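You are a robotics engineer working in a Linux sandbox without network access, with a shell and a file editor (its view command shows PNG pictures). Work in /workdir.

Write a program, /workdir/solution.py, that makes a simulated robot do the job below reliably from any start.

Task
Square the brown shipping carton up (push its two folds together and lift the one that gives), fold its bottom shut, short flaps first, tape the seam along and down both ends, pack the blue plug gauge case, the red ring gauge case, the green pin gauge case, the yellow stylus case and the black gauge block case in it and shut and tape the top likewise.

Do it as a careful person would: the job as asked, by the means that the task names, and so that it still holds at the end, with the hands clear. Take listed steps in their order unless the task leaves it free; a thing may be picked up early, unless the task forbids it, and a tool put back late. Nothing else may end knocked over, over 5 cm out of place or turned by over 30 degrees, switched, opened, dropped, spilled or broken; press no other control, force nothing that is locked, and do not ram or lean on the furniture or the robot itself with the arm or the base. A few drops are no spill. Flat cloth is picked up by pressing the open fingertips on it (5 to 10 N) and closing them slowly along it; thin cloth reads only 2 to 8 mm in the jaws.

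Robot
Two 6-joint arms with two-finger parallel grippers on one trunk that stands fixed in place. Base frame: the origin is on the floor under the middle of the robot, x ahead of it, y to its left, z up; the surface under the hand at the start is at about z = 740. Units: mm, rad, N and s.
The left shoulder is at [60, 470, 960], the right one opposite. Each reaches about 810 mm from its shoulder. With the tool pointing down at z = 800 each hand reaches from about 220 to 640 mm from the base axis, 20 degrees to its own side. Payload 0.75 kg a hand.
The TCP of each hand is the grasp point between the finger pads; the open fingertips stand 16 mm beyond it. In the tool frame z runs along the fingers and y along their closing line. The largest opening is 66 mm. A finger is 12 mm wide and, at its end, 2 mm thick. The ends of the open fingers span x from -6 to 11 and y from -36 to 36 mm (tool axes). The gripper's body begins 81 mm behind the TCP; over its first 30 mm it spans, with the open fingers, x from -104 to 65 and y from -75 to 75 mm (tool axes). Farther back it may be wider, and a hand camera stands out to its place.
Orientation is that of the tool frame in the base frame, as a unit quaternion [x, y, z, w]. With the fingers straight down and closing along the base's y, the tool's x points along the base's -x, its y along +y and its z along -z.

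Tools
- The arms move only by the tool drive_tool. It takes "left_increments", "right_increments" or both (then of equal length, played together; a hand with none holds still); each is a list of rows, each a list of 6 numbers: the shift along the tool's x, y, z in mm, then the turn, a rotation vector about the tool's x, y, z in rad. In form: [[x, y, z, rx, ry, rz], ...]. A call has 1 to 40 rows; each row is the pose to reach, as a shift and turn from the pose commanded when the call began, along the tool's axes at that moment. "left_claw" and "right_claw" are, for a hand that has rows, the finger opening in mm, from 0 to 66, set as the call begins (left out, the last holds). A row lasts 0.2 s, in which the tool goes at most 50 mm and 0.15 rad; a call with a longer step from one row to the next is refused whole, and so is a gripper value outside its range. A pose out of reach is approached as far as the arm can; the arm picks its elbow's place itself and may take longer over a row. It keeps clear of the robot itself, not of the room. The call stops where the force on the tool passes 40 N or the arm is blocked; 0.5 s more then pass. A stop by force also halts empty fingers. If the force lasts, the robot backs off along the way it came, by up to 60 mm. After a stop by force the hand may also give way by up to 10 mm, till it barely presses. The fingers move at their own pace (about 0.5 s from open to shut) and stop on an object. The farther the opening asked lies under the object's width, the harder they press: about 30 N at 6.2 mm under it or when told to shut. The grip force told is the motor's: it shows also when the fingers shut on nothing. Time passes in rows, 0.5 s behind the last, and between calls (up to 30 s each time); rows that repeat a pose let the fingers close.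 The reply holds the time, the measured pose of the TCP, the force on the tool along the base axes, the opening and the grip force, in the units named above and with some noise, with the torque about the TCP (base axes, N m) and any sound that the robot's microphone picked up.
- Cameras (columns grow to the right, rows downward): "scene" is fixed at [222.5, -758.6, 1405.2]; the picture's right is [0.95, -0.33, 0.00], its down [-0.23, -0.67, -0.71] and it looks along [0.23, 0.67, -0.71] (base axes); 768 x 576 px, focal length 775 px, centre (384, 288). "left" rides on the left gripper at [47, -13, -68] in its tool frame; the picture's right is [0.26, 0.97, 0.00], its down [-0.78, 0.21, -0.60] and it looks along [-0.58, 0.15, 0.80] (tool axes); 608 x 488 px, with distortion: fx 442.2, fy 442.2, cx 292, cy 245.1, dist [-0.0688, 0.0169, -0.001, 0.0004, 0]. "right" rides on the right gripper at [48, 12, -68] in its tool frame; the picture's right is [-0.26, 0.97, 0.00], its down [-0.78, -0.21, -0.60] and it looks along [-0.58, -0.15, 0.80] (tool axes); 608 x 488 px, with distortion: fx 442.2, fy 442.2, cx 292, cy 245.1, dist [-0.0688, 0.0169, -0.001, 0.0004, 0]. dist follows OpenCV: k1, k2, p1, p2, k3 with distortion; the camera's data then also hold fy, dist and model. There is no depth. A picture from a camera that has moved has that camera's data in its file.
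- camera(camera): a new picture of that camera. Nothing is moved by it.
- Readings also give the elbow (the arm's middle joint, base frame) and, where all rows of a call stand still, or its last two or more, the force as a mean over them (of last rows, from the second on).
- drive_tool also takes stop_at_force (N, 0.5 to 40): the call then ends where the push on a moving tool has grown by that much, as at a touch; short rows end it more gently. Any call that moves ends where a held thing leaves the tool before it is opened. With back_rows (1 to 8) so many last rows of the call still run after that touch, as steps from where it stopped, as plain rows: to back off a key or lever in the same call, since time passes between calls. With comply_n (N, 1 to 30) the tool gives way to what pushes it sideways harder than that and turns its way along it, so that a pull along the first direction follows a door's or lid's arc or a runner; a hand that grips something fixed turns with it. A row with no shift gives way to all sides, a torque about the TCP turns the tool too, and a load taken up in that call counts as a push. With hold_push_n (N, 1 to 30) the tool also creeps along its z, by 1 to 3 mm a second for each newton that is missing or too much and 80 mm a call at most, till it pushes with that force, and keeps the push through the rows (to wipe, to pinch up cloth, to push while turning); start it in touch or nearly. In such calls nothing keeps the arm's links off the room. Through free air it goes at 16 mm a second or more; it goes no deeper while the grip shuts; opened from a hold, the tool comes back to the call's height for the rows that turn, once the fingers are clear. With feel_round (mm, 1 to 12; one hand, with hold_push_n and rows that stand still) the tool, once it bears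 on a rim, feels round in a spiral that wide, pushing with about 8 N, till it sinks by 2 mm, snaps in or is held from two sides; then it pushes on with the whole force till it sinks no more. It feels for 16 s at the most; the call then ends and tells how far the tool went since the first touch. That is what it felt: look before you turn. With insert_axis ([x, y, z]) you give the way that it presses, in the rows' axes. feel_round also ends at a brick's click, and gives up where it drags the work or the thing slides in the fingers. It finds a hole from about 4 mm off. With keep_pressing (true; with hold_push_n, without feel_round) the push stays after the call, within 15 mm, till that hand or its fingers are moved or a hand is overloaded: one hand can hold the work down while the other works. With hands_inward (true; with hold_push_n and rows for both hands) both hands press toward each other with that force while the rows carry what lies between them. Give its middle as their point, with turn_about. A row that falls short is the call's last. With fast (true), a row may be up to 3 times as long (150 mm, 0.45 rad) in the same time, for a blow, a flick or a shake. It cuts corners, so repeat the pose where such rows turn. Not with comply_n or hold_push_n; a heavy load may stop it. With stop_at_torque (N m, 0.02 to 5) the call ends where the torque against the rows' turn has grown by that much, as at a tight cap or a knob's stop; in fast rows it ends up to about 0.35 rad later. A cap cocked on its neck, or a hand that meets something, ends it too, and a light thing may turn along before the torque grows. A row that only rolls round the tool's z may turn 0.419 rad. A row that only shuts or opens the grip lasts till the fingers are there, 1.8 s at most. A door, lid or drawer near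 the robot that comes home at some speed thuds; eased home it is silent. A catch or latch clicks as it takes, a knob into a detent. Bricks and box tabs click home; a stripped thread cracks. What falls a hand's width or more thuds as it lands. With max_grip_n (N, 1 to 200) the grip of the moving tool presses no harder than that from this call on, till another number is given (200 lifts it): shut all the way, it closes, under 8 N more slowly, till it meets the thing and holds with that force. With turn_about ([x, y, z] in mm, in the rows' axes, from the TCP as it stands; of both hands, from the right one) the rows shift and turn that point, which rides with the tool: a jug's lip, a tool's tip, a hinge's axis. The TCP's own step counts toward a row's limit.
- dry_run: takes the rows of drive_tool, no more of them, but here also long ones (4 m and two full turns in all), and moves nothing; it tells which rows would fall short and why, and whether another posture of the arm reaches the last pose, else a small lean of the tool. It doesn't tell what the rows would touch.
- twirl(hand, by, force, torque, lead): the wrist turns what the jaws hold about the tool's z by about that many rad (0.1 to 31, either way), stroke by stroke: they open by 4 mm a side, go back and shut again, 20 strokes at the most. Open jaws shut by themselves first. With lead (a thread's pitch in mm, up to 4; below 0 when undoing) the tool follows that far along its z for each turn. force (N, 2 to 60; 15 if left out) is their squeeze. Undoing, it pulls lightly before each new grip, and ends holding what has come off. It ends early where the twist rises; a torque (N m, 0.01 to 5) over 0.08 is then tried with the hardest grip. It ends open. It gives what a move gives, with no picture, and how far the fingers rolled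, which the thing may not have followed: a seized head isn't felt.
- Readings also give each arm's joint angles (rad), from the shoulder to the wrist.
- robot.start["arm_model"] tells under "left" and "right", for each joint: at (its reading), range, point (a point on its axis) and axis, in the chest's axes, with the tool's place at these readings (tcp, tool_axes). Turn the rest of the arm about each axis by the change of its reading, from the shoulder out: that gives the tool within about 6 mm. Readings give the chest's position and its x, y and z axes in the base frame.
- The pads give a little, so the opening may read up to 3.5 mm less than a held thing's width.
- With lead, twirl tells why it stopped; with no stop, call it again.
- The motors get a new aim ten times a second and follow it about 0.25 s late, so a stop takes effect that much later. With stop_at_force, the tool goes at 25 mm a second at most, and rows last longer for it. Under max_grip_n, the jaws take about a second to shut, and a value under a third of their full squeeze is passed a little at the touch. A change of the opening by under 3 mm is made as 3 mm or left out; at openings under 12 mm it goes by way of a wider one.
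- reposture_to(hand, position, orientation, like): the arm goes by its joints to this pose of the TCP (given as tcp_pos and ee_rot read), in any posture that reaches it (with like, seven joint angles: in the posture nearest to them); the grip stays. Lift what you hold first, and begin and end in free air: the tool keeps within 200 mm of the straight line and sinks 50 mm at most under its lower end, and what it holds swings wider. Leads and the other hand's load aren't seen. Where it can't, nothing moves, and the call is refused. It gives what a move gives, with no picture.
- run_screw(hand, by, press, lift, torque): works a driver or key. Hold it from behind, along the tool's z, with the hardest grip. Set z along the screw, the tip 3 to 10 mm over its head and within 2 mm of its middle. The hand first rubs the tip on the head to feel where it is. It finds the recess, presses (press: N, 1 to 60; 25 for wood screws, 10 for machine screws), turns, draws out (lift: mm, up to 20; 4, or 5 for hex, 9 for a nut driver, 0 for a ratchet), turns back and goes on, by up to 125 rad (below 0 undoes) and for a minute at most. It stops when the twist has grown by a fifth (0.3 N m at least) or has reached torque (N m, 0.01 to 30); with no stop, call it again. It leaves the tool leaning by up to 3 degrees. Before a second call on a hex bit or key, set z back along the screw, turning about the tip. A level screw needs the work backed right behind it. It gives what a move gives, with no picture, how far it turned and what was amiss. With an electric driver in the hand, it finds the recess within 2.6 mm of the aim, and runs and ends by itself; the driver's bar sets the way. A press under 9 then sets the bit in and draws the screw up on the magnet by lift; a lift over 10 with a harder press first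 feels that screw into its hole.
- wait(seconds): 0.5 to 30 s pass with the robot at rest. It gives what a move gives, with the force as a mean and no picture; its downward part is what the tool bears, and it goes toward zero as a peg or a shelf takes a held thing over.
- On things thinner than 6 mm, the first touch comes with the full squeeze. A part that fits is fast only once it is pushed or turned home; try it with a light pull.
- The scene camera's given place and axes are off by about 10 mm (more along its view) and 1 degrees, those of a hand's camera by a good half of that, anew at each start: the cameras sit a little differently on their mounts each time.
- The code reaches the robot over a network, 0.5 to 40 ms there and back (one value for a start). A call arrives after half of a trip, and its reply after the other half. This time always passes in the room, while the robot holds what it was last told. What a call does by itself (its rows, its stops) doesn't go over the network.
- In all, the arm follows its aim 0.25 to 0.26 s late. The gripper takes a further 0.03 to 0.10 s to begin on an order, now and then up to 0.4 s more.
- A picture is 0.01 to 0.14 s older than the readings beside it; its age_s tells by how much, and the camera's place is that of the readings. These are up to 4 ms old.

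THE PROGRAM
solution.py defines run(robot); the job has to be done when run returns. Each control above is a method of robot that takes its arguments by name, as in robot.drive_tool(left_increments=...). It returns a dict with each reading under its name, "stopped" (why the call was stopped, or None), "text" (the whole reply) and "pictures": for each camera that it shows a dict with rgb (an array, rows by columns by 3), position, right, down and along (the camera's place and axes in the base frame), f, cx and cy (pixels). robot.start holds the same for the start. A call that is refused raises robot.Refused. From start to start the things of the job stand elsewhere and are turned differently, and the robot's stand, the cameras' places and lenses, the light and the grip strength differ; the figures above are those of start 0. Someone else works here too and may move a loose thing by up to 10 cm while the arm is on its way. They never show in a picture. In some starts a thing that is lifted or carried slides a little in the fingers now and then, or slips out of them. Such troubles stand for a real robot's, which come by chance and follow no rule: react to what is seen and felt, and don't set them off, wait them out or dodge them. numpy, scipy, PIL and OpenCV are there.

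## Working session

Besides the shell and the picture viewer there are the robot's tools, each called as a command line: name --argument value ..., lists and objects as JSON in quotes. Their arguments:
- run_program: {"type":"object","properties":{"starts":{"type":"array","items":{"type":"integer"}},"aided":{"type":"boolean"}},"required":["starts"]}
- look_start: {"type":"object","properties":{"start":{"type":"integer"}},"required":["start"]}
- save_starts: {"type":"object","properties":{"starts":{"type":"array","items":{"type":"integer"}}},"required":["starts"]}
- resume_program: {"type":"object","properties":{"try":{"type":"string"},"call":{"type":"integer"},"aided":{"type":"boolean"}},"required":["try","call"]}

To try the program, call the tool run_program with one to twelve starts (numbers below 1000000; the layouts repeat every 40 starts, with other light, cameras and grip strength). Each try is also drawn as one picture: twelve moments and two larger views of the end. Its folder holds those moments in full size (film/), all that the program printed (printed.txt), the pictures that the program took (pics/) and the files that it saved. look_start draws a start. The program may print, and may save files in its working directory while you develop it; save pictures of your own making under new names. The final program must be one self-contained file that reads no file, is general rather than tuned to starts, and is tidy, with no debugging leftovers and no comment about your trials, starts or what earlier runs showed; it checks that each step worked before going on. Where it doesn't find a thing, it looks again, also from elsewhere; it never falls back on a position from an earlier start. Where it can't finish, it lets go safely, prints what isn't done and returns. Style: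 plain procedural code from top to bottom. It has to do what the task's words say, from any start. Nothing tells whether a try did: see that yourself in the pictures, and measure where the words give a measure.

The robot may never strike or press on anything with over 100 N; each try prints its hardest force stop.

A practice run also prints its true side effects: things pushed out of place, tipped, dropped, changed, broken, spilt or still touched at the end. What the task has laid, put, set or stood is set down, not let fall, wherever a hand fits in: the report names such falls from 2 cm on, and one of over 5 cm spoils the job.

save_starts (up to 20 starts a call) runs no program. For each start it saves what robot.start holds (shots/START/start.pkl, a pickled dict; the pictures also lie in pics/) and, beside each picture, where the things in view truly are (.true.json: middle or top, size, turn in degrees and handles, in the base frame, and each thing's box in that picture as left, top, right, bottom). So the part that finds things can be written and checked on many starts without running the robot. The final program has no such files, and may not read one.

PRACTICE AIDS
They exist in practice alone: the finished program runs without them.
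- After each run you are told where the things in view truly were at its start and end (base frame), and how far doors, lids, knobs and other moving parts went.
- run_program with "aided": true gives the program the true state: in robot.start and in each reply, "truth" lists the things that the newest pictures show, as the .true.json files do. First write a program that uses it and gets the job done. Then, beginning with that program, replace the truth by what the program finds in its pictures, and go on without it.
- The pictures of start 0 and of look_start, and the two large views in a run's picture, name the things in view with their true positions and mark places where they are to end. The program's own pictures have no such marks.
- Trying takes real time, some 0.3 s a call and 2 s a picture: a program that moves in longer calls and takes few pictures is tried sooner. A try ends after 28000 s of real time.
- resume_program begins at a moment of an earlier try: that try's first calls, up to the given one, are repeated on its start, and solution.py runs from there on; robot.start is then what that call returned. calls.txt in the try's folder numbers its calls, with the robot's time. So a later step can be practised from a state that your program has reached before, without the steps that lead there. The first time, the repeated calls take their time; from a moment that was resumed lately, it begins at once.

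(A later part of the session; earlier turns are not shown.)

run_program --starts '[4027,4068,4109,4150,4191,4232,4273,4316,4358,4399,4407,4458]'

```text
start 4027: the program ran to its end; ended at 2620 s after 1009 calls; force stops 0; side effects: none; picture: runs/082_start4027/film.png
truly, at the start (base frame, mm): blue plug gauge case middle [392.0, 306.0, 758.0], turned -90.0 degrees; brown shipping carton inside top [273.0, 9.0, 823.0], turned -113.0 degrees; red ring gauge case middle [412.0, 220.0, 759.0], turned -90.0 degrees; green pin gauge case middle [250.0, 220.0, 760.0], turned -90.0 degrees; yellow stylus case middle [265.0, 306.0, 757.0], turned -90.0 degrees; black gauge block case middle [330.0, 220.0, 758.0], turned -90.0 degrees; brown shipping carton left wall middle [327.0, 24.0, 748.0], turned to 2.0 degrees (shut 90.0, open 0.0); brown shipping carton left top flap middle [408.0, -10.0, 748.0], turned to 0.0 degrees (shut 90.0, open 0.0); brown shipping carton front top flap middle [398.0, -44.0, 742.0], turned to 0.0 degrees (shut 90.0, open 0.0); brown shipping carton left bottom flap middle [247.0, 58.0, 748.0], turned to 0.0 degrees (shut 90.0, open 0.0); brown shipping carton front bottom flap middle [229.0, 27.0, 742.0], turned to 0.0 degrees (shut 90.0, open 0.0); brown shipping carton back wall middle [251.0, -156.0, 751.0], turned to 178.0 degrees (shut 90.0, open 0.0); brown shipping carton back top flap middle [335.0, -191.0, 751.0], turned to 0.0 degrees (shut 90.0, open 0.0); brown shipping carton back bottom flap middle [167.0, -120.0, 751.0], turned to 0.0 degrees (shut 90.0, open 0.0); parcel leaflet middle [644.0, -30.0, 873.0], turned -94.0 degrees; grey outgoing tray middle [330.0, 260.0, 748.0], turned -90.0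 degrees
truly, at the end (base frame, mm): brown shipping carton middle [436.0, -135.0, 792.0], turned -91.0 degrees; black gauge block case middle [361.0, -138.0, 785.0], turned 90.0 degrees; yellow polishing cloth middle [300.0, -633.0, 759.0], its own corners [[245.0, -635.0, 741.0], [300.0, -715.0, 741.0], [351.0, -712.0, 745.0], [289.0, -494.0, 741.0]], 27% lying open; grey outgoing tray middle [330.0, 260.0, 748.0], turned -90.0 degrees; red tape gun middle [386.0, -374.0, 769.0], turned -8.0 degrees
truly, parts that move: brown shipping carton left wall turns from 90 (shut) to 0 (open) degrees: 2 at the start, 2 to 135 on the way, 88.4 at the end; brown shipping carton left top flap turns from 90 (shut) to 0 (open) degrees: 0 at the start, 0 to 159.1 on the way, 96.8 at the end; brown shipping carton front top flap turns from 90 (shut) to 0 (open) degrees: 0 at the start, -30.6 to 90.6 on the way, 90.5 at the end; brown shipping carton left bottom flap turns from 90 (shut) to 0 (open) degrees: 0 at the start, 0 to 153.6 on the way, 89.7 at the end; brown shipping carton front bottom flap turns from 90 (shut) to 0 (open) degrees: 0 at the start, 0 to 90.6 on the way, 90 at the end; brown shipping carton back wall turns from 90 (shut) to 0 (open) degrees: 178 at the start, 45 to 178 on the way, 91.6 at the end; brown shipping carton back top flap turns from 90 (shut) to 0 (open) degrees: 0 at the start, -29.6 to 90.8 on the way, 90.5 at the end; brown shipping carton back bottom flap turns from 90 (shut) to 0 (open) degrees: 0 at the start, -12.7 to 90.6 on the way, 90 at the end
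Trouble while trying to pack the green case: the green case has been moved
solution.py:93: RuntimeWarning: invalid value encountered in arccos
  q2 = np.arctan2(np.hypot(w[0], w[1]), w[2]) - np.arccos((UPPER**2 + d * d - FORE**2) / (2 * UPPER * d)) - BEND
solution.py:94: RuntimeWarning: invalid value encountered in arccos
  q3 = np.pi - np.arccos((UPPER**2 + FORE**2 - d * d) / (2 * UPPER * FORE)) + BEND
Trouble while trying to pack the green case: the green case has been moved
Trouble while trying to pack the green case: the green case has been moved
Trouble while trying to tape the seam: left hand out of reach, approached as far as the arm can
Trouble while trying to tape the seam: left hand out of reach, approached as far as the arm can
Trouble while trying to tape the seam: left hand out of reach, approached as far as the arm can
Trouble while trying to tape the seam: left hand out of reach, approached as far as the arm can
Trouble while trying to tape the seam: left hand out of reach, approached as far as the arm can
Trouble while trying to tape the seam: left hand out of reach, approached as far as the arm can
Trouble while trying to tape the seam: left hand out of reach, approached as far as the arm can
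Not done: tape the seam; put the tape gun back

start 4068: the program ran to its end; ended at 1385 s after 517 calls; force stops 0; side effects: none; picture: runs/082_start4068/film.png
truly, at the start (base frame, mm): brown shipping carton middle [460.0, -100.0, 742.0], turned -90.0 degrees; blue plug gauge case middle [542.0, 206.0, 758.0], turned -90.0 degrees; brown shipping carton inside top [415.0, -100.0, 823.0], turned -90.0 degrees; red ring gauge case middle [562.0, 120.0, 759.0], turned -90.0 degrees; green pin gauge case middle [400.0, 120.0, 760.0], turned -90.0 degrees; yellow stylus case middle [415.0, 206.0, 757.0], turned -90.0 degrees; black gauge block case middle [480.0, 120.0, 758.0], turned -90.0 degrees; brown shipping carton front bottom flap middle [369.0, -100.0, 742.0], turned to 0.0 degrees (shut 90.0, open 0.0); brown shipping carton left bottom flap middle [373.0, -65.0, 748.0], turned to 0.0 degrees (shut 90.0, open 0.0); brown shipping carton back bottom flap middle [369.0, -260.0, 751.0], turned to 0.0 degrees (shut 90.0, open 0.0); grey outgoing tray middle [480.0, 160.0, 748.0], turned -90.0 degrees; brown shipping carton left wall middle [460.0, -65.0, 748.0], turned to 2.0 degrees (shut 90.0, open 0.0); brown shipping carton back wall middle [460.0, -260.0, 751.0], turned to 178.0 degrees (shut 90.0, open 0.0); brown shipping carton left top flap middle [547.0, -65.0, 748.0], turned to 0.0 degrees (shut 90.0, open 0.0); brown shipping carton front top flap middle [551.0, -100.0, 742.0], turned to 0.0 degrees (shut 90.0, open 0.0); brown shipping carton back top flap middle [551.0, -260.0, 751.0], turned to 0.0 degrees (shut 90.0, open 0.0)
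truly, at the end (base frame, mm): brown shipping carton middle [464.0, -162.0, 792.0], turned -91.0 degrees; yellow polishing cloth middle [450.0, -733.0, 759.0], its own corners [[395.0, -735.0, 741.0], [450.0, -815.0, 741.0], [501.0, -812.0, 745.0], [439.0, -594.0, 741.0]], 27% lying open; red tape gun middle [486.0, -472.0, 769.0], turned 0.0 degrees; brown shipping carton right wall middle [380.0, -280.0, 792.0], turned to 88.3 degrees (shut 90.0, open 0.0); grey outgoing tray middle [480.0, 160.0, 748.0], turned -90.0 degrees; brown shipping carton right top flap middle [380.0, -239.0, 835.0], turned to 95.8 degrees (shut 90.0, open 0.0)
truly, parts that move: brown shipping carton front bottom flap turns from 90 (shut) to 0 (open) degrees: 0 at the start, -1.1 to 90.5 on the way, 90 at the end; brown shipping carton left bottom flap turns from 90 (shut) to 0 (open) degrees: 0 at the start, 0 to 152.2 on the way, 89.7 at the end; brown shipping carton back bottom flap turns from 90 (shut) to 0 (open) degrees: 0 at the start, -13 to 90.6 on the way, 90 at the end; brown shipping carton left wall turns from 90 (shut) to 0 (open) degrees: 2 at the start, 2 to 135 on the way, 88.3 at the end; brown shipping carton back wall turns from 90 (shut) to 0 (open) degrees: 178 at the start, 45 to 178 on the way, 91.7 at the end; brown shipping carton left top flap turns from 90 (shut) to 0 (open) degrees: 0 at the start, 0 to 153.9 on the way, 93.7 at the end; brown shipping carton front top flap turns from 90 (shut) to 0 (open) degrees: 0 at the start, -31.2 to 90.4 on the way, 90.2 at the end; brown shipping carton back top flap turns from 90 (shut) to 0 (open) degrees: 0 at the start, -26.9 to 90.5 on the way, 90.5 at the end
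Trouble while trying to pack the red case: the red case has been moved
The carton is packed and taped.

start 4109: the program ran to its end; ended at 1301 s after 467 calls; force stops 0; side effects: none; picture: runs/082_start4109/film.png
truly, at the start (base frame, mm): brown shipping carton middle [369.0, -149.0, 742.0], turned -114.0 degrees; blue plug gauge case middle [442.0, 156.0, 758.0], turned -90.0 degrees; brown shipping carton inside top [328.0, -130.0, 823.0], turned -114.0 degrees; red ring gauge case middle [462.0, 70.0, 759.0], turned -90.0 degrees; green pin gauge case middle [300.0, 70.0, 760.0], turned -90.0 degrees; yellow stylus case middle [315.0, 156.0, 757.0], turned -90.0 degrees; black gauge block case middle [380.0, 70.0, 758.0], turned -90.0 degrees; grey outgoing tray middle [380.0, 110.0, 748.0], turned -90.0 degrees; brown shipping carton left bottom flap middle [304.0, -81.0, 748.0], turned to 0.0 degrees (shut 90.0, open 0.0); brown shipping carton left wall middle [383.0, -117.0, 748.0], turned to 2.0 degrees (shut 90.0, open 0.0); brown shipping carton front bottom flap middle [286.0, -111.0, 742.0], turned to 0.0 degrees (shut 90.0, open 0.0); brown shipping carton left top flap middle [463.0, -153.0, 748.0], turned to 0.0 degrees (shut 90.0, open 0.0); brown shipping carton front top flap middle [452.0, -186.0, 742.0], turned to 0.0 degrees (shut 90.0, open 0.0); brown shipping carton back wall middle [303.0, -295.0, 751.0], turned to 178.0 degrees (shut 90.0, open 0.0); brown shipping carton back bottom flap middle [220.0, -257.0, 751.0], turned to 0.0 degrees (shut 90.0, open 0.0); brown shipping carton back top flap middle [387.0, -332.0, 751.0], turned to 0.0 degrees (shut 90.0, open 0.0)
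truly, at the end (base frame, mm): brown shipping carton middle [465.0, -165.0, 792.0], turned -89.0 degrees; red tape gun middle [356.0, -530.0, 769.0], turned -7.0 degrees; yellow polishing cloth middle [350.0, -783.0, 759.0], its own corners [[295.0, -785.0, 741.0], [350.0, -865.0, 741.0], [401.0, -862.0, 745.0], [339.0, -644.0, 741.0]], 27% lying open; grey outgoing tray middle [380.0, 110.0, 748.0], turned -90.0 degrees; brown shipping carton right wall middle [385.0, -284.0, 792.0], turned to 89.1 degrees (shut 90.0, open 0.0)
truly, parts that move: brown shipping carton left bottom flap turns from 90 (shut) to 0 (open) degrees: 0 at the start, 0 to 147.6 on the way, 89.7 at the end; brown shipping carton left wall turns from 90 (shut) to 0 (open) degrees: 2 at the start, 2 to 135 on the way, 89.1 at the end; brown shipping carton front bottom flap turns from 90 (shut) to 0 (open) degrees: 0 at the start, -0.1 to 90.7 on the way, 90 at the end; brown shipping carton left top flap turns from 90 (shut) to 0 (open) degrees: 0 at the start, 0 to 155.3 on the way, 95.9 at the end; brown shipping carton front top flap turns from 90 (shut) to 0 (open) degrees: 0 at the start, -32.4 to 90.6 on the way, 90.4 at the end; brown shipping carton back wall turns from 90 (shut) to 0 (open) degrees: 178 at the start, 45 to 178 on the way, 90.9 at the end; brown shipping carton back bottom flap turns from 90 (shut) to 0 (open) degrees: 0 at the start, -12.9 to 90.7 on the way, 90 at the end; brown shipping carton back top flap turns from 90 (shut) to 0 (open) degrees: 0 at the start, -26.8 to 90.8 on the way, 90.7 at the end
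The carton is packed and taped.

start 4150: the program ran to its end; ended at 1295 s after 477 calls; force stops 0; side effects: none; picture: runs/082_start4150/film.png
truly, at the start (base frame, mm): brown shipping carton middle [360.0, -50.0, 742.0], turned -90.0 degrees; blue plug gauge case middle [405.0, 262.0, 758.0], turned -95.0 degrees; brown shipping carton inside top [315.0, -50.0, 823.0], turned -90.0 degrees; red ring gauge case middle [417.0, 174.0, 759.0], turned -95.0 degrees; yellow stylus case middle [278.0, 272.0, 757.0], turned -95.0 degrees; black gauge block case middle [336.0, 181.0, 758.0], turned -95.0 degrees; grey outgoing tray middle [339.0, 221.0, 748.0], turned -95.0 degrees; brown shipping carton left bottom flap middle [273.0, -15.0, 748.0], turned to 0.0 degrees (shut 90.0, open 0.0); brown shipping carton front bottom flap middle [269.0, -50.0, 742.0], turned to 0.0 degrees (shut 90.0, open 0.0); brown shipping carton left wall middle [360.0, -15.0, 748.0], turned to 2.0 degrees (shut 90.0, open 0.0); brown shipping carton back bottom flap middle [269.0, -210.0, 751.0], turned to 0.0 degrees (shut 90.0, open 0.0); brown shipping carton back wall middle [360.0, -210.0, 751.0], turned to 178.0 degrees (shut 90.0, open 0.0); brown shipping carton left top flap middle [447.0, -15.0, 748.0], turned to 0.0 degrees (shut 90.0, open 0.0); brown shipping carton front top flap middle [451.0, -50.0, 742.0], turned to 0.0 degrees (shut 90.0, open 0.0); brown shipping carton back top flap middle [451.0, -210.0, 751.0], turned to 0.0 degrees (shut 90.0, open 0.0)
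truly, at the end (base frame, mm): brown shipping carton middle [455.0, -155.0, 792.0], turned -89.0 degrees; yellow polishing cloth middle [351.0, -683.0, 759.0], its own corners [[295.0, -685.0, 741.0], [350.0, -765.0, 741.0], [401.0, -762.0, 745.0], [340.0, -544.0, 741.0]], 27% lying open; grey outgoing tray middle [339.0, 221.0, 748.0], turned -95.0 degrees; red tape gun middle [386.0, -421.0, 769.0], turned 0.0 degrees
truly, parts that move: brown shipping carton left bottom flap turns from 90 (shut) to 0 (open) degrees: 0 at the start, 0 to 156 on the way, 89.7 at the end; brown shipping carton front bottom flap turns from 90 (shut) to 0 (open) degrees: 0 at the start, 0 to 90.8 on the way, 90 at the end; brown shipping carton left wall turns from 90 (shut) to 0 (open) degrees: 2 at the start, 2 to 135 on the way, 88.9 at the end; brown shipping carton back bottom flap turns from 90 (shut) to 0 (open) degrees: 0 at the start, -12.8 to 90.6 on the way, 90 at the end; brown shipping carton back wall turns from 90 (shut) to 0 (open) degrees: 178 at the start, 45 to 178 on the way, 91.1 at the end; brown shipping carton left top flap turns from 90 (shut) to 0 (open) degrees: 0 at the start, 0 to 158 on the way, 96.3 at the end; brown shipping carton front top flap turns from 90 (shut) to 0 (open) degrees: 0 at the start, -31.2 to 90.6 on the way, 90.3 at the end; brown shipping carton back top flap turns from 90 (shut) to 0 (open) degrees: 0 at the start, -26.7 to 90.8 on the way, 90.7 at the end
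The carton is packed and taped.

start 4191: the program ran to its end; ended at 1315 s after 488 calls; force stops 0; side effects: none; picture: runs/082_start4191/film.png
truly, at the start (base frame, mm): brown shipping carton middle [423.0, -91.0, 742.0], turned -92.0 degrees; blue plug gauge case middle [301.0, 114.0, 758.0], turned 85.0 degrees; brown shipping carton inside top [379.0, -89.0, 823.0], turned -92.0 degrees; red ring gauge case middle [289.0, 201.0, 759.0], turned 85.0 degrees; green pin gauge case middle [451.0, 186.0, 760.0], turned 85.0 degrees; yellow stylus case middle [427.0, 102.0, 757.0], turned 85.0 degrees; black gauge block case middle [371.0, 193.0, 758.0], turned 85.0 degrees; grey outgoing tray middle [367.0, 154.0, 748.0], turned 85.0 degrees; brown shipping carton left bottom flap middle [338.0, -52.0, 748.0], turned to 0.0 degrees (shut 90.0, open 0.0); brown shipping carton left wall middle [425.0, -56.0, 748.0], turned to 2.0 degrees (shut 90.0, open 0.0); brown shipping carton front bottom flap middle [332.0, -87.0, 742.0], turned to 0.0 degrees (shut 90.0, open 0.0); brown shipping carton left top flap middle [512.0, -60.0, 748.0], turned to 0.0 degrees (shut 90.0, open 0.0); brown shipping carton back bottom flap middle [326.0, -247.0, 751.0], turned to 0.0 degrees (shut 90.0, open 0.0); brown shipping carton right bottom flap middle [328.0, -282.0, 745.0], turned to -0.0 degrees (shut 90.0, open 0.0); brown shipping carton back wall middle [417.0, -251.0, 751.0], turned to 178.0 degrees (shut 90.0, open 0.0); brown shipping carton front top flap middle [515.0, -95.0, 742.0], turned to 0.0 degrees (shut 90.0, open 0.0)
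truly, at the end (base frame, mm): brown shipping carton middle [458.0, -159.0, 792.0], turned -87.0 degrees; yellow polishing cloth middle [401.0, -733.0, 759.0], its own corners [[345.0, -735.0, 741.0], [400.0, -815.0, 741.0], [451.0, -812.0, 745.0], [390.0, -594.0, 741.0]], 27% lying open; red tape gun middle [430.0, -464.0, 769.0], turned 13.0 degrees; grey outgoing tray middle [367.0, 154.0, 748.0], turned 85.0 degrees; brown shipping carton right wall middle [382.0, -281.0, 792.0], turned to 88.9 degrees (shut 90.0, open 0.0); brown shipping carton right top flap middle [380.0, -241.0, 833.0], turned to 98.8 degrees (shut 90.0, open 0.0)
truly, parts that move: brown shipping carton left bottom flap turns from 90 (shut) to 0 (open) degrees: 0 at the start, 0 to 152.6 on the way, 89.7 at the end; brown shipping carton left wall turns from 90 (shut) to 0 (open) degrees: 2 at the start, 2 to 135 on the way, 88.9 at the end; brown shipping carton front bottom flap turns from 90 (shut) to 0 (open) degrees: 0 at the start, 0 to 90.6 on the way, 90 at the end; brown shipping carton left top flap turns from 90 (shut) to 0 (open) degrees: 0 at the start, 0 to 156.2 on the way, 95.2 at the end; brown shipping carton back bottom flap turns from 90 (shut) to 0 (open) degrees: 0 at the start, -13.4 to 90.6 on the way, 90 at the end; brown shipping carton right bottom flap turns from 90 (shut) to 0 (open) degrees: -0 at the start, -0 to 161 on the way, 89.7 at the end; brown shipping carton back wall turns from 90 (shut) to 0 (open) degrees: 178 at the start, 45 to 178 on the way, 91.1 at the end; brown shipping carton front top flap turns from 90 (shut) to 0 (open) degrees: 0 at the start, -31.1 to 90.5 on the way, 90.3 at the end
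The carton is packed and taped.

start 4232: the program ran to its end; ended at 1665 s after 628 calls; force stops 0; side effects: none; picture: runs/082_start4232/film.png
truly, at the start (base frame, mm): brown shipping carton middle [337.0, -165.0, 742.0], turned -87.0 degrees; blue plug gauge case middle [440.0, 161.0, 758.0], turned -94.0 degrees; brown shipping carton inside top [292.0, -168.0, 823.0], turned -87.0 degrees; red ring gauge case middle [454.0, 74.0, 759.0], turned -94.0 degrees; green pin gauge case middle [292.0, 85.0, 760.0], turned -94.0 degrees; yellow stylus case middle [313.0, 170.0, 757.0], turned -94.0 degrees; black gauge block case middle [372.0, 79.0, 758.0], turned -94.0 degrees; brown shipping carton left wall middle [335.0, -130.0, 748.0], turned to 2.0 degrees (shut 90.0, open 0.0); brown shipping carton left top flap middle [422.0, -125.0, 748.0], turned to 0.0 degrees (shut 90.0, open 0.0); brown shipping carton front top flap middle [428.0, -160.0, 742.0], turned to 0.0 degrees (shut 90.0, open 0.0); brown shipping carton back wall middle [347.0, -325.0, 751.0], turned to 178.0 degrees (shut 90.0, open 0.0); brown shipping carton left bottom flap middle [247.0, -136.0, 748.0], turned to 0.0 degrees (shut 90.0, open 0.0); brown shipping carton back top flap middle [438.0, -319.0, 751.0], turned to 0.0 degrees (shut 90.0, open 0.0); brown shipping carton front bottom flap middle [246.0, -171.0, 742.0], turned to 0.0 degrees (shut 90.0, open 0.0); brown shipping carton right wall middle [349.0, -360.0, 745.0], turned to 2.0 degrees (shut 90.0, open 0.0); brown shipping carton right top flap middle [436.0, -355.0, 745.0], turned to -0.0 degrees (shut 90.0, open 0.0)
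truly, at the end (base frame, mm): brown shipping carton middle [474.0, -174.0, 792.0], turned -94.0 degrees; red tape gun middle [374.0, -563.0, 769.0], turned 0.0 degrees; yellow polishing cloth middle [352.0, -766.0, 757.0], its own corners [[293.0, -785.0, 741.0], [349.0, -866.0, 741.0], [430.0, -842.0, 741.0], [334.0, -624.0, 741.0]], 31% lying open; grey outgoing tray middle [375.0, 119.0, 748.0], turned -94.0 degrees; brown shipping carton right wall middle [385.0, -288.0, 792.0], turned to 87.7 degrees (shut 90.0, open 0.0); brown shipping carton right top flap middle [386.0, -248.0, 834.0], turned to 97.3 degrees (shut 90.0, open 0.0)
truly, parts that move: brown shipping carton left wall turns from 90 (shut) to 0 (open) degrees: 2 at the start, 2 to 135 on the way, 87.7 at the end; brown shipping carton left top flap turns from 90 (shut) to 0 (open) degrees: 0 at the start, 0 to 154.1 on the way, 94.2 at the end; brown shipping carton front top flap turns from 90 (shut) to 0 (open) degrees: 0 at the start, -31.4 to 90.4 on the way, 90.2 at the end; brown shipping carton back wall turns from 90 (shut) to 0 (open) degrees: 178 at the start, 45 to 178 on the way, 92.3 at the end; brown shipping carton left bottom flap turns from 90 (shut) to 0 (open) degrees: 0 at the start, 0 to 152 on the way, 89.7 at the end; brown shipping carton back top flap turns from 90 (shut) to 0 (open) degrees: 0 at the start, -26.4 to 90.5 on the way, 90.5 at the end; brown shipping carton front bottom flap turns from 90 (shut) to 0 (open) degrees: 0 at the start, 0 to 90.4 on the way, 90 at the end; brown shipping carton right wall turns from 90 (shut) to 0 (open) degrees: 2 at the start, 2 to 135 on the way, 87.7 at the end
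Trouble while trying to tape the seam: the tape is not cut
Trouble while trying to pack the red case: the red case has been moved
Trouble while trying to pack the green case: stopped in row 6 (right hand): the held thing left the tool; the commanded pose is now the measured one
Trouble while trying to fold the flaps in: the carton is not to be seen
The carton is packed and taped.

start 4273: the program ran to its end; ended at 1417 s after 534 calls; force stops 0; side effects: none; picture: runs/082_start4273/film.png
truly, at the start (base frame, mm): brown shipping carton middle [442.0, -114.0, 742.0], turned -79.0 degrees; blue plug gauge case middle [457.0, 211.0, 758.0], turned -90.0 degrees; brown shipping carton inside top [398.0, -123.0, 823.0], turned -79.0 degrees; red ring gauge case middle [477.0, 125.0, 759.0], turned -90.0 degrees; green pin gauge case middle [315.0, 125.0, 760.0], turned -90.0 degrees; yellow stylus case middle [330.0, 211.0, 757.0], turned -90.0 degrees; black gauge block case middle [395.0, 125.0, 758.0], turned -90.0 degrees; brown shipping carton left bottom flap middle [349.0, -97.0, 748.0], turned to 0.0 degrees (shut 90.0, open 0.0); grey outgoing tray middle [395.0, 165.0, 748.0], turned -90.0 degrees; brown shipping carton front bottom flap middle [352.0, -132.0, 742.0], turned to 0.0 degrees (shut 90.0, open 0.0); brown shipping carton left wall middle [435.0, -80.0, 748.0], turned to 2.0 degrees (shut 90.0, open 0.0); brown shipping carton back bottom flap middle [383.0, -289.0, 751.0], turned to 0.0 degrees (shut 90.0, open 0.0); brown shipping carton left top flap middle [521.0, -63.0, 748.0], turned to 0.0 degrees (shut 90.0, open 0.0); brown shipping carton front top flap middle [531.0, -97.0, 742.0], turned to 0.0 degrees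 (shut 90.0, open 0.0); brown shipping carton back wall middle [472.0, -271.0, 751.0], turned to 178.0 degrees (shut 90.0, open 0.0); brown shipping carton right bottom flap middle [393.0, -322.0, 745.0], turned to -0.0 degrees (shut 90.0, open 0.0)
truly, at the end (base frame, mm): brown shipping carton middle [461.0, -168.0, 792.0], turned -91.0 degrees; yellow polishing cloth middle [400.0, -733.0, 759.0], its own corners [[345.0, -735.0, 741.0], [400.0, -815.0, 741.0], [451.0, -812.0, 745.0], [389.0, -594.0, 741.0]], 27% lying open; red tape gun middle [441.0, -458.0, 769.0], turned 3.0 degrees; grey outgoing tray middle [395.0, 165.0, 748.0], turned -90.0 degrees; brown shipping carton right wall middle [377.0, -286.0, 792.0], turned to 88.0 degrees (shut 90.0, open 0.0); brown shipping carton right top flap middle [377.0, -246.0, 834.0], turned to 97.0 degrees (shut 90.0, open 0.0)
truly, parts that move: brown shipping carton left bottom flap turns from 90 (shut) to 0 (open) degrees: 0 at the start, 0 to 154 on the way, 89.7 at the end; brown shipping carton front bottom flap turns from 90 (shut) to 0 (open) degrees: 0 at the start, 0 to 90.4 on the way, 90 at the end; brown shipping carton left wall turns from 90 (shut) to 0 (open) degrees: 2 at the start, 2 to 135 on the way, 88 at the end; brown shipping carton back bottom flap turns from 90 (shut) to 0 (open) degrees: 0 at the start, -12.1 to 90.5 on the way, 90 at the end; brown shipping carton left top flap turns from 90 (shut) to 0 (open) degrees: 0 at the start, 0 to 157.6 on the way, 96.2 at the end; brown shipping carton front top flap turns from 90 (shut) to 0 (open) degrees: 0 at the start, -31.1 to 90.5 on the way, 90.2 at the end; brown shipping carton back wall turns from 90 (shut) to 0 (open) degrees: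 178 at the start, 45 to 178 on the way, 92 at the end; brown shipping carton right bottom flap turns from 90 (shut) to 0 (open) degrees: -0 at the start, -0 to 160.7 on the way, 89.7 at the end
Trouble while trying to pack the red case: stopped in row 5 (right hand): the held thing left the tool; the commanded pose is now the measured one
The carton is packed and taped.

start 4316: the program ran to its end; ended at 1436 s after 549 calls; force stops 0; side effects: none; picture: runs/082_start4316/film.png
truly, at the start (base frame, mm): brown shipping carton middle [409.0, -158.0, 742.0], turned -89.0 degrees; blue plug gauge case middle [494.0, 160.0, 758.0], turned -90.0 degrees; brown shipping carton inside top [365.0, -159.0, 823.0], turned -89.0 degrees; red ring gauge case middle [513.0, 74.0, 759.0], turned -90.0 degrees; green pin gauge case middle [351.0, 75.0, 760.0], turned -90.0 degrees; yellow stylus case middle [367.0, 161.0, 757.0], turned -90.0 degrees; black gauge block case middle [431.0, 74.0, 758.0], turned -90.0 degrees; brown shipping carton back wall middle [411.0, -318.0, 751.0], turned to 178.0 degrees (shut 90.0, open 0.0); brown shipping carton back top flap middle [503.0, -317.0, 751.0], turned to 0.0 degrees (shut 90.0, open 0.0); brown shipping carton left wall middle [409.0, -123.0, 748.0], turned to 2.0 degrees (shut 90.0, open 0.0); brown shipping carton right wall middle [412.0, -353.0, 745.0], turned to 2.0 degrees (shut 90.0, open 0.0); brown shipping carton front top flap middle [501.0, -157.0, 742.0], turned to 0.0 degrees (shut 90.0, open 0.0); brown shipping carton back bottom flap middle [320.0, -319.0, 751.0], turned to 0.0 degrees (shut 90.0, open 0.0); brown shipping carton left top flap middle [496.0, -122.0, 748.0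], turned to 0.0 degrees (shut 90.0, open 0.0); brown shipping carton right top flap middle [499.0, -352.0, 745.0], turned to -0.0 degrees (shut 90.0, open 0.0); brown shipping carton front bottom flap middle [318.0, -159.0, 742.0], turned to 0.0 degrees (shut 90.0, open 0.0)
truly, at the end (base frame, mm): brown shipping carton middle [467.0, -158.0, 792.0], turned -91.0 degrees; yellow polishing cloth middle [401.0, -783.0, 759.0], its own corners [[345.0, -785.0, 741.0], [400.0, -865.0, 741.0], [451.0, -862.0, 745.0], [390.0, -644.0, 741.0]], 27% lying open; red tape gun middle [534.0, -570.0, 769.0], turned -4.0 degrees; grey outgoing tray middle [431.0, 114.0, 748.0], turned -90.0 degrees; brown shipping carton right wall middle [384.0, -277.0, 792.0], turned to 88.2 degrees (shut 90.0, open 0.0)
truly, parts that move: brown shipping carton back wall turns from 90 (shut) to 0 (open) degrees: 178 at the start, 45 to 178 on the way, 91.8 at the end; brown shipping carton back top flap turns from 90 (shut) to 0 (open) degrees: 0 at the start, -27.2 to 90.5 on the way, 90.5 at the end; brown shipping carton left wall turns from 90 (shut) to 0 (open) degrees: 2 at the start, 2 to 135 on the way, 88.2 at the end; brown shipping carton right wall turns from 90 (shut) to 0 (open) degrees: 2 at the start, 2 to 135 on the way, 88.2 at the end; brown shipping carton front top flap turns from 90 (shut) to 0 (open) degrees: 0 at the start, -30.2 to 90.5 on the way, 90.2 at the end; brown shipping carton back bottom flap turns from 90 (shut) to 0 (open) degrees: 0 at the start, -13.2 to 90.5 on the way, 90 at the end; brown shipping carton left top flap turns from 90 (shut) to 0 (open) degrees: 0 at the start, 0 to 155.1 on the way, 94.6 at the end; brown shipping carton right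 top flap turns from 90 (shut) to 0 (open) degrees: -0 at the start, -0.1 to 158.2 on the way, 96.4 at the end
Trouble while trying to pack the blue case: the blue case has been moved
Trouble while trying to put the tape gun back: there is no room for the tape gun in its place
Trouble while trying to put the tape gun back: there is no room for the tape gun in its place
Trouble while trying to put the tape gun back: there is no room for the tape gun in its place
The carton is packed and taped.

start 4358: the program ran to its end; ended at 1377 s after 534 calls; force stops 0; side effects: none; picture: runs/082_start4358/film.png
truly, at the start (base frame, mm): brown shipping carton middle [410.0, -100.0, 742.0], turned -90.0 degrees; blue plug gauge case middle [492.0, 206.0, 758.0], turned -90.0 degrees; brown shipping carton inside top [365.0, -100.0, 823.0], turned -90.0 degrees; red ring gauge case middle [512.0, 120.0, 759.0], turned -90.0 degrees; green pin gauge case middle [350.0, 120.0, 760.0], turned -90.0 degrees; yellow stylus case middle [365.0, 206.0, 757.0], turned -90.0 degrees; black gauge block case middle [430.0, 120.0, 758.0], turned -90.0 degrees; grey outgoing tray middle [430.0, 160.0, 748.0], turned -90.0 degrees; brown shipping carton left bottom flap middle [323.0, -65.0, 748.0], turned to 0.0 degrees (shut 90.0, open 0.0); brown shipping carton front bottom flap middle [319.0, -100.0, 742.0], turned to 0.0 degrees (shut 90.0, open 0.0); brown shipping carton left wall middle [410.0, -65.0, 748.0], turned to 2.0 degrees (shut 90.0, open 0.0); brown shipping carton back bottom flap middle [319.0, -260.0, 751.0], turned to 0.0 degrees (shut 90.0, open 0.0); brown shipping carton back wall middle [410.0, -260.0, 751.0], turned to 178.0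 degrees (shut 90.0, open 0.0); brown shipping carton left top flap middle [497.0, -65.0, 748.0], turned to 0.0 degrees (shut 90.0, open 0.0); brown shipping carton front top flap middle [501.0, -100.0, 742.0], turned to 0.0 degrees (shut 90.0, open 0.0); brown shipping carton right bottom flap middle [323.0, -295.0, 745.0], turned to -0.0 degrees (shut 90.0, open 0.0)
truly, at the end (base frame, mm): brown shipping carton middle [467.0, -167.0, 792.0], turned -92.0 degrees; yellow polishing cloth middle [401.0, -733.0, 759.0], its own corners [[345.0, -735.0, 741.0], [400.0, -815.0, 741.0], [451.0, -812.0, 745.0], [390.0, -594.0, 741.0]], 27% lying open; red tape gun middle [432.0, -473.0, 769.0], turned -1.0 degrees; grey outgoing tray middle [430.0, 160.0, 748.0], turned -90.0 degrees; brown shipping carton right wall middle [382.0, -284.0, 792.0], turned to 88.4 degrees (shut 90.0, open 0.0); brown shipping carton right top flap middle [382.0, -243.0, 834.0], turned to 96.6 degrees (shut 90.0, open 0.0)
truly, parts that move: brown shipping carton left bottom flap turns from 90 (shut) to 0 (open) degrees: 0 at the start, 0 to 155.7 on the way, 89.7 at the end; brown shipping carton front bottom flap turns from 90 (shut) to 0 (open) degrees: 0 at the start, 0 to 90.5 on the way, 90 at the end; brown shipping carton left wall turns from 90 (shut) to 0 (open) degrees: 2 at the start, 2 to 135 on the way, 88.4 at the end; brown shipping carton back bottom flap turns from 90 (shut) to 0 (open) degrees: 0 at the start, -11.6 to 90.5 on the way, 90 at the end; brown shipping carton back wall turns from 90 (shut) to 0 (open) degrees: 178 at the start, 45 to 178 on the way, 91.6 at the end; brown shipping carton left top flap turns from 90 (shut) to 0 (open) degrees: 0 at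 the start, -0.3 to 158.1 on the way, 96.6 at the end; brown shipping carton front top flap turns from 90 (shut) to 0 (open) degrees: 0 at the start, -30.3 to 90.6 on the way, 90.3 at the end; brown shipping carton right bottom flap turns from 90 (shut) to 0 (open) degrees: -0 at the start, -0 to 158.4 on the way, 89.7 at the end
Trouble while trying to pack the blue case: the blue case has been moved
The carton is packed and taped.

start 4399: the program ran to its end; ended at 1304 s after 489 calls; force stops 0; side effects: none; picture: runs/082_start4399/film.png
truly, at the start (base frame, mm): brown shipping carton middle [410.0, -100.0, 742.0], turned -90.0 degrees; blue plug gauge case middle [492.0, 206.0, 758.0], turned -90.0 degrees; brown shipping carton inside top [365.0, -100.0, 823.0], turned -90.0 degrees; red ring gauge case middle [512.0, 120.0, 759.0], turned -90.0 degrees; green pin gauge case middle [350.0, 120.0, 760.0], turned -90.0 degrees; yellow stylus case middle [365.0, 206.0, 757.0], turned -90.0 degrees; black gauge block case middle [430.0, 120.0, 758.0], turned -90.0 degrees; brown shipping carton left bottom flap middle [323.0, -65.0, 748.0], turned to 0.0 degrees (shut 90.0, open 0.0); brown shipping carton front bottom flap middle [319.0, -100.0, 742.0], turned to 0.0 degrees (shut 90.0, open 0.0); grey outgoing tray middle [430.0, 160.0, 748.0], turned -90.0 degrees; brown shipping carton left wall middle [410.0, -65.0, 748.0], turned to 2.0 degrees (shut 90.0, open 0.0); brown shipping carton back bottom flap middle [319.0, -260.0, 751.0], turned to 0.0 degrees (shut 90.0, open 0.0); brown shipping carton back wall middle [410.0, -260.0, 751.0], turned to 178.0 degrees (shut 90.0, open 0.0); brown shipping carton left top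 flap middle [497.0, -65.0, 748.0], turned to 0.0 degrees (shut 90.0, open 0.0); brown shipping carton front top flap middle [501.0, -100.0, 742.0], turned to 0.0 degrees (shut 90.0, open 0.0); brown shipping carton right bottom flap middle [323.0, -295.0, 745.0], turned to -0.0 degrees (shut 90.0, open 0.0)
truly, at the end (base frame, mm): brown shipping carton middle [472.0, -163.0, 792.0], turned -90.0 degrees; yellow polishing cloth middle [400.0, -733.0, 759.0], its own corners [[345.0, -735.0, 741.0], [400.0, -815.0, 741.0], [451.0, -812.0, 745.0], [389.0, -594.0, 741.0]], 27% lying open; red tape gun middle [436.0, -471.0, 769.0], turned -1.0 degrees; grey outgoing tray middle [430.0, 160.0, 748.0], turned -90.0 degrees; brown shipping carton right wall middle [390.0, -281.0, 792.0], turned to 88.7 degrees (shut 90.0, open 0.0)
truly, parts that move: brown shipping carton left bottom flap turns from 90 (shut) to 0 (open) degrees: 0 at the start, 0 to 152.8 on the way, 89.7 at the end; brown shipping carton front bottom flap turns from 90 (shut) to 0 (open) degrees: 0 at the start, 0 to 90.6 on the way, 90 at the end; brown shipping carton left wall turns from 90 (shut) to 0 (open) degrees: 2 at the start, 2 to 135 on the way, 88.7 at the end; brown shipping carton back bottom flap turns from 90 (shut) to 0 (open) degrees: 0 at the start, -12.7 to 90.5 on the way, 90 at the end; brown shipping carton back wall turns from 90 (shut) to 0 (open) degrees: 178 at the start, 45 to 178 on the way, 91.3 at the end; brown shipping carton left top flap turns from 90 (shut) to 0 (open) degrees: 0 at the start, 0 to 150.3 on the way, 92.8 at the end; brown shipping carton front top flap turns from 90 (shut) to 0 (open) degrees: 0 at the start, -31.2 to 90.4 on the way, 90.2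 at the end; brown shipping carton right bottom flap turns from 90 (shut) to 0 (open) degrees: -0 at the start, -0 to 157.7 on the way, 89.7 at the end
The carton is packed and taped.

start 4407: the program ran to its end; ended at 1102 s after 432 calls; force stops 1, the hardest at 64 N; side effects: rp gun on the floor; rp carton is still touched; picture: runs/082_start4407/film.png
truly, at the start (base frame, mm): brown shipping carton middle [500.0, -200.0, 742.0], turned -80.0 degrees; blue plug gauge case middle [583.0, 113.0, 758.0], turned -85.0 degrees; brown shipping carton inside top [456.0, -208.0, 823.0], turned -80.0 degrees; red ring gauge case middle [610.0, 29.0, 759.0], turned -85.0 degrees; green pin gauge case middle [449.0, 16.0, 760.0], turned -85.0 degrees; yellow stylus case middle [457.0, 102.0, 757.0], turned -85.0 degrees; black gauge block case middle [529.0, 22.0, 758.0], turned -85.0 degrees; brown shipping carton left bottom flap middle [407.0, -181.0, 748.0], turned to 0.0 degrees (shut 90.0, open 0.0); brown shipping carton front bottom flap middle [410.0, -216.0, 742.0], turned to 0.0 degrees (shut 90.0, open 0.0); brown shipping carton left wall middle [493.0, -165.0, 748.0], turned to 2.0 degrees (shut 90.0, open 0.0); brown shipping carton back bottom flap middle [439.0, -374.0, 751.0], turned to 0.0 degrees (shut 90.0, open 0.0); grey outgoing tray middle [525.0, 62.0, 748.0], turned -85.0 degrees; brown shipping carton back wall middle [529.0, -357.0, 751.0], turned to 178.0 degrees (shut 90.0, open 0.0); brown shipping carton right bottom flap middle [449.0, -408.0, 745.0], turned to -0.0 degrees (shut 90.0, open 0.0); brown shipping carton left top flap middle [579.0, -150.0, 748.0], turned to 0.0 degrees (shut 90.0, open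 0.0); brown shipping carton front top flap middle [590.0, -183.0, 742.0], turned to 0.0 degrees (shut 90.0, open 0.0)
truly, at the end (base frame, mm): brown shipping carton middle [182.0, -331.0, 823.0], turned -89.0 degrees; blue plug gauge case middle [583.0, 113.0, 758.0], turned -85.0 degrees; brown shipping carton inside top [242.0, -329.0, 894.0], turned -89.0 degrees; red ring gauge case middle [610.0, 29.0, 759.0], turned -85.0 degrees; green pin gauge case middle [449.0, 16.0, 760.0], turned -85.0 degrees; yellow stylus case middle [457.0, 102.0, 757.0], turned -85.0 degrees; black gauge block case middle [529.0, 22.0, 758.0], turned -85.0 degrees; brown shipping carton right wall middle [260.0, -443.0, 854.0], turned to 92.0 degrees (shut 90.0, open 0.0); brown shipping carton right bottom flap middle [243.0, -403.0, 893.0], turned to 95.4 degrees (shut 90.0, open 0.0); brown shipping carton back bottom flap middle [277.0, -323.0, 917.0], turned to 85.8 degrees (shut 90.0, open 0.0); brown shipping carton right top flap middle [291.0, -446.0, 772.0], turned to -3.3 degrees (shut 90.0, open 0.0); brown shipping carton back wall middle [334.0, -322.0, 882.0], turned to 88.0 degrees (shut 90.0, open 0.0); brown shipping carton front bottom flap middle [201.0, -330.0, 886.0], turned to 88.7 degrees (shut 90.0, open 0.0); yellow polishing cloth middle [500.0, -833.0, 759.0], its own corners [[445.0, -835.0, 741.0], [500.0, -915.0, 741.0], [551.0, -912.0, 745.0], [489.0, -695.0, 741.0]], 27% lying open; brown shipping carton back top flap middle [370.0, -322.0, 798.0], turned to -4.7 degrees (shut 90.0, open 0.0); brown shipping carton left bottom flap middle [242.0, -250.0, 896.0], turned to 90.6 degrees (shut 90.0, open 0.0)
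truly, parts that move: brown shipping carton left bottom flap turns from 90 (shut) to 0 (open) degrees: 0 at the start, 0 to 150 on the way, 90.6 at the end; brown shipping carton front bottom flap turns from 90 (shut) to 0 (open) degrees: 0 at the start, 0 to 90.3 on the way, 88.7 at the end; brown shipping carton left wall turns from 90 (shut) to 0 (open) degrees: 2 at the start, 2 to 135 on the way, 92 at the end; brown shipping carton back bottom flap turns from 90 (shut) to 0 (open) degrees: 0 at the start, -13.7 to 90.5 on the way, 85.8 at the end; brown shipping carton back wall turns from 90 (shut) to 0 (open) degrees: 178 at the start, 45 to 178 on the way, 88 at the end; brown shipping carton right bottom flap turns from 90 (shut) to 0 (open) degrees: -0 at the start, -0 to 159.3 on the way, 95.4 at the end; brown shipping carton left top flap turns from 90 (shut) to 0 (open) degrees: 0 at the start, -10.8 to 1.7 on the way, -9 at the end; brown shipping carton front top flap turns from 90 (shut) to 0 (open) degrees: 0 at the start, -2.2 to 1.1 on the way, -0.7 at the end
Trouble while trying to tape the seam: the tape does not stick all along
Trouble while trying to tape the seam: the carton is not to be seen
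Trouble while trying to tape the seam: the carton is not to be seen
Trouble while trying to tape the seam: the carton is not to be seen
Trouble while trying to tape the seam: the carton is not to be seen
Trouble while trying to tape the seam: the carton is not to be seen
Trouble while trying to tape the seam: the carton is not to be seen
Not done: tape the seam; turn the carton over; bend the long top flaps outward; draw the carton aside; pack the blue case; pack the red case; pack the green case; pack the yellow case; pack the black case; fold the flaps in; tape the seam; put the tape gun back

start 4458: the program ran to its end; ended at 1632 s after 590 calls; force stops 0; side effects: none; picture: runs/082_start4458/film.png
truly, at the start (base frame, mm): brown shipping carton middle [476.0, -214.0, 742.0], turned -102.0 degrees; blue plug gauge case middle [545.0, 94.0, 758.0], turned -96.0 degrees; brown shipping carton inside top [433.0, -205.0, 823.0], turned -102.0 degrees; red ring gauge case middle [556.0, 6.0, 759.0], turned -96.0 degrees; green pin gauge case middle [394.0, 23.0, 760.0], turned -96.0 degrees; yellow stylus case middle [418.0, 107.0, 757.0], turned -96.0 degrees; black gauge block case middle [474.0, 15.0, 758.0], turned -96.0 degrees; grey outgoing tray middle [478.0, 54.0, 748.0], turned -96.0 degrees; brown shipping carton left bottom flap middle [398.0, -161.0, 748.0], turned to 0.0 degrees (shut 90.0, open 0.0); brown shipping carton front bottom flap middle [387.0, -195.0, 742.0], turned to 0.0 degrees (shut 90.0, open 0.0); brown shipping carton back bottom flap middle [354.0, -351.0, 751.0], turned to 0.0 degrees (shut 90.0, open 0.0); brown shipping carton left wall middle [484.0, -180.0, 748.0], turned to 2.0 degrees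 (shut 90.0, open 0.0); brown shipping carton back wall middle [443.0, -370.0, 751.0], turned to 178.0 degrees (shut 90.0, open 0.0); brown shipping carton right bottom flap middle [350.0, -387.0, 745.0], turned to -0.0 degrees (shut 90.0, open 0.0); brown shipping carton right wall middle [436.0, -405.0, 745.0], turned to 2.0 degrees (shut 90.0, open 0.0); brown shipping carton left top flap middle [569.0, -198.0, 748.0], turned to 0.0 degrees (shut 90.0, open 0.0)
truly, at the end (base frame, mm): brown shipping carton middle [463.0, -183.0, 792.0], turned -87.0 degrees; red tape gun middle [516.0, -590.0, 769.0], turned 6.0 degrees; yellow polishing cloth middle [450.0, -833.0, 759.0], its own corners [[395.0, -835.0, 741.0], [450.0, -915.0, 741.0], [501.0, -912.0, 745.0], [439.0, -694.0, 741.0]], 27% lying open; brown shipping carton right wall middle [387.0, -304.0, 792.0], turned to 89.4 degrees (shut 90.0, open 0.0); brown shipping carton right top flap middle [385.0, -264.0, 833.0], turned to 98.5 degrees (shut 90.0, open 0.0)
truly, parts that move: brown shipping carton left bottom flap turns from 90 (shut) to 0 (open) degrees: 0 at the start, 0 to 150.7 on the way, 89.7 at the end; brown shipping carton front bottom flap turns from 90 (shut) to 0 (open) degrees: 0 at the start, -0.7 to 90.4 on the way, 90 at the end; brown shipping carton back bottom flap turns from 90 (shut) to 0 (open) degrees: 0 at the start, -13.4 to 90.5 on the way, 90 at the end; brown shipping carton left wall turns from 90 (shut) to 0 (open) degrees: 2 at the start, 2 to 135 on the way, 89.4 at the end; brown shipping carton back wall turns from 90 (shut) to 0 (open) degrees: 178 at the start, 45 to 178 on the way, 90.6 at the end; brown shipping carton right bottom flap turns from 90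 (shut) to 0 (open) degrees: -0 at the start, -0 to 159.8 on the way, 89.7 at the end; brown shipping carton right wall turns from 90 (shut) to 0 (open) degrees: 2 at the start, 2 to 135 on the way, 89.4 at the end; brown shipping carton left top flap turns from 90 (shut) to 0 (open) degrees: 0 at the start, 0 to 138.9 on the way, 95.2 at the end
Trouble while trying to tape the seam: stopped in row 3 (right hand): the held thing left the tool; the commanded pose is now the measured one
Trouble while trying to tape the seam: stopped in row 19 (right hand): the held thing left the tool; the commanded pose is now the measured one
The carton is packed and taped.
```

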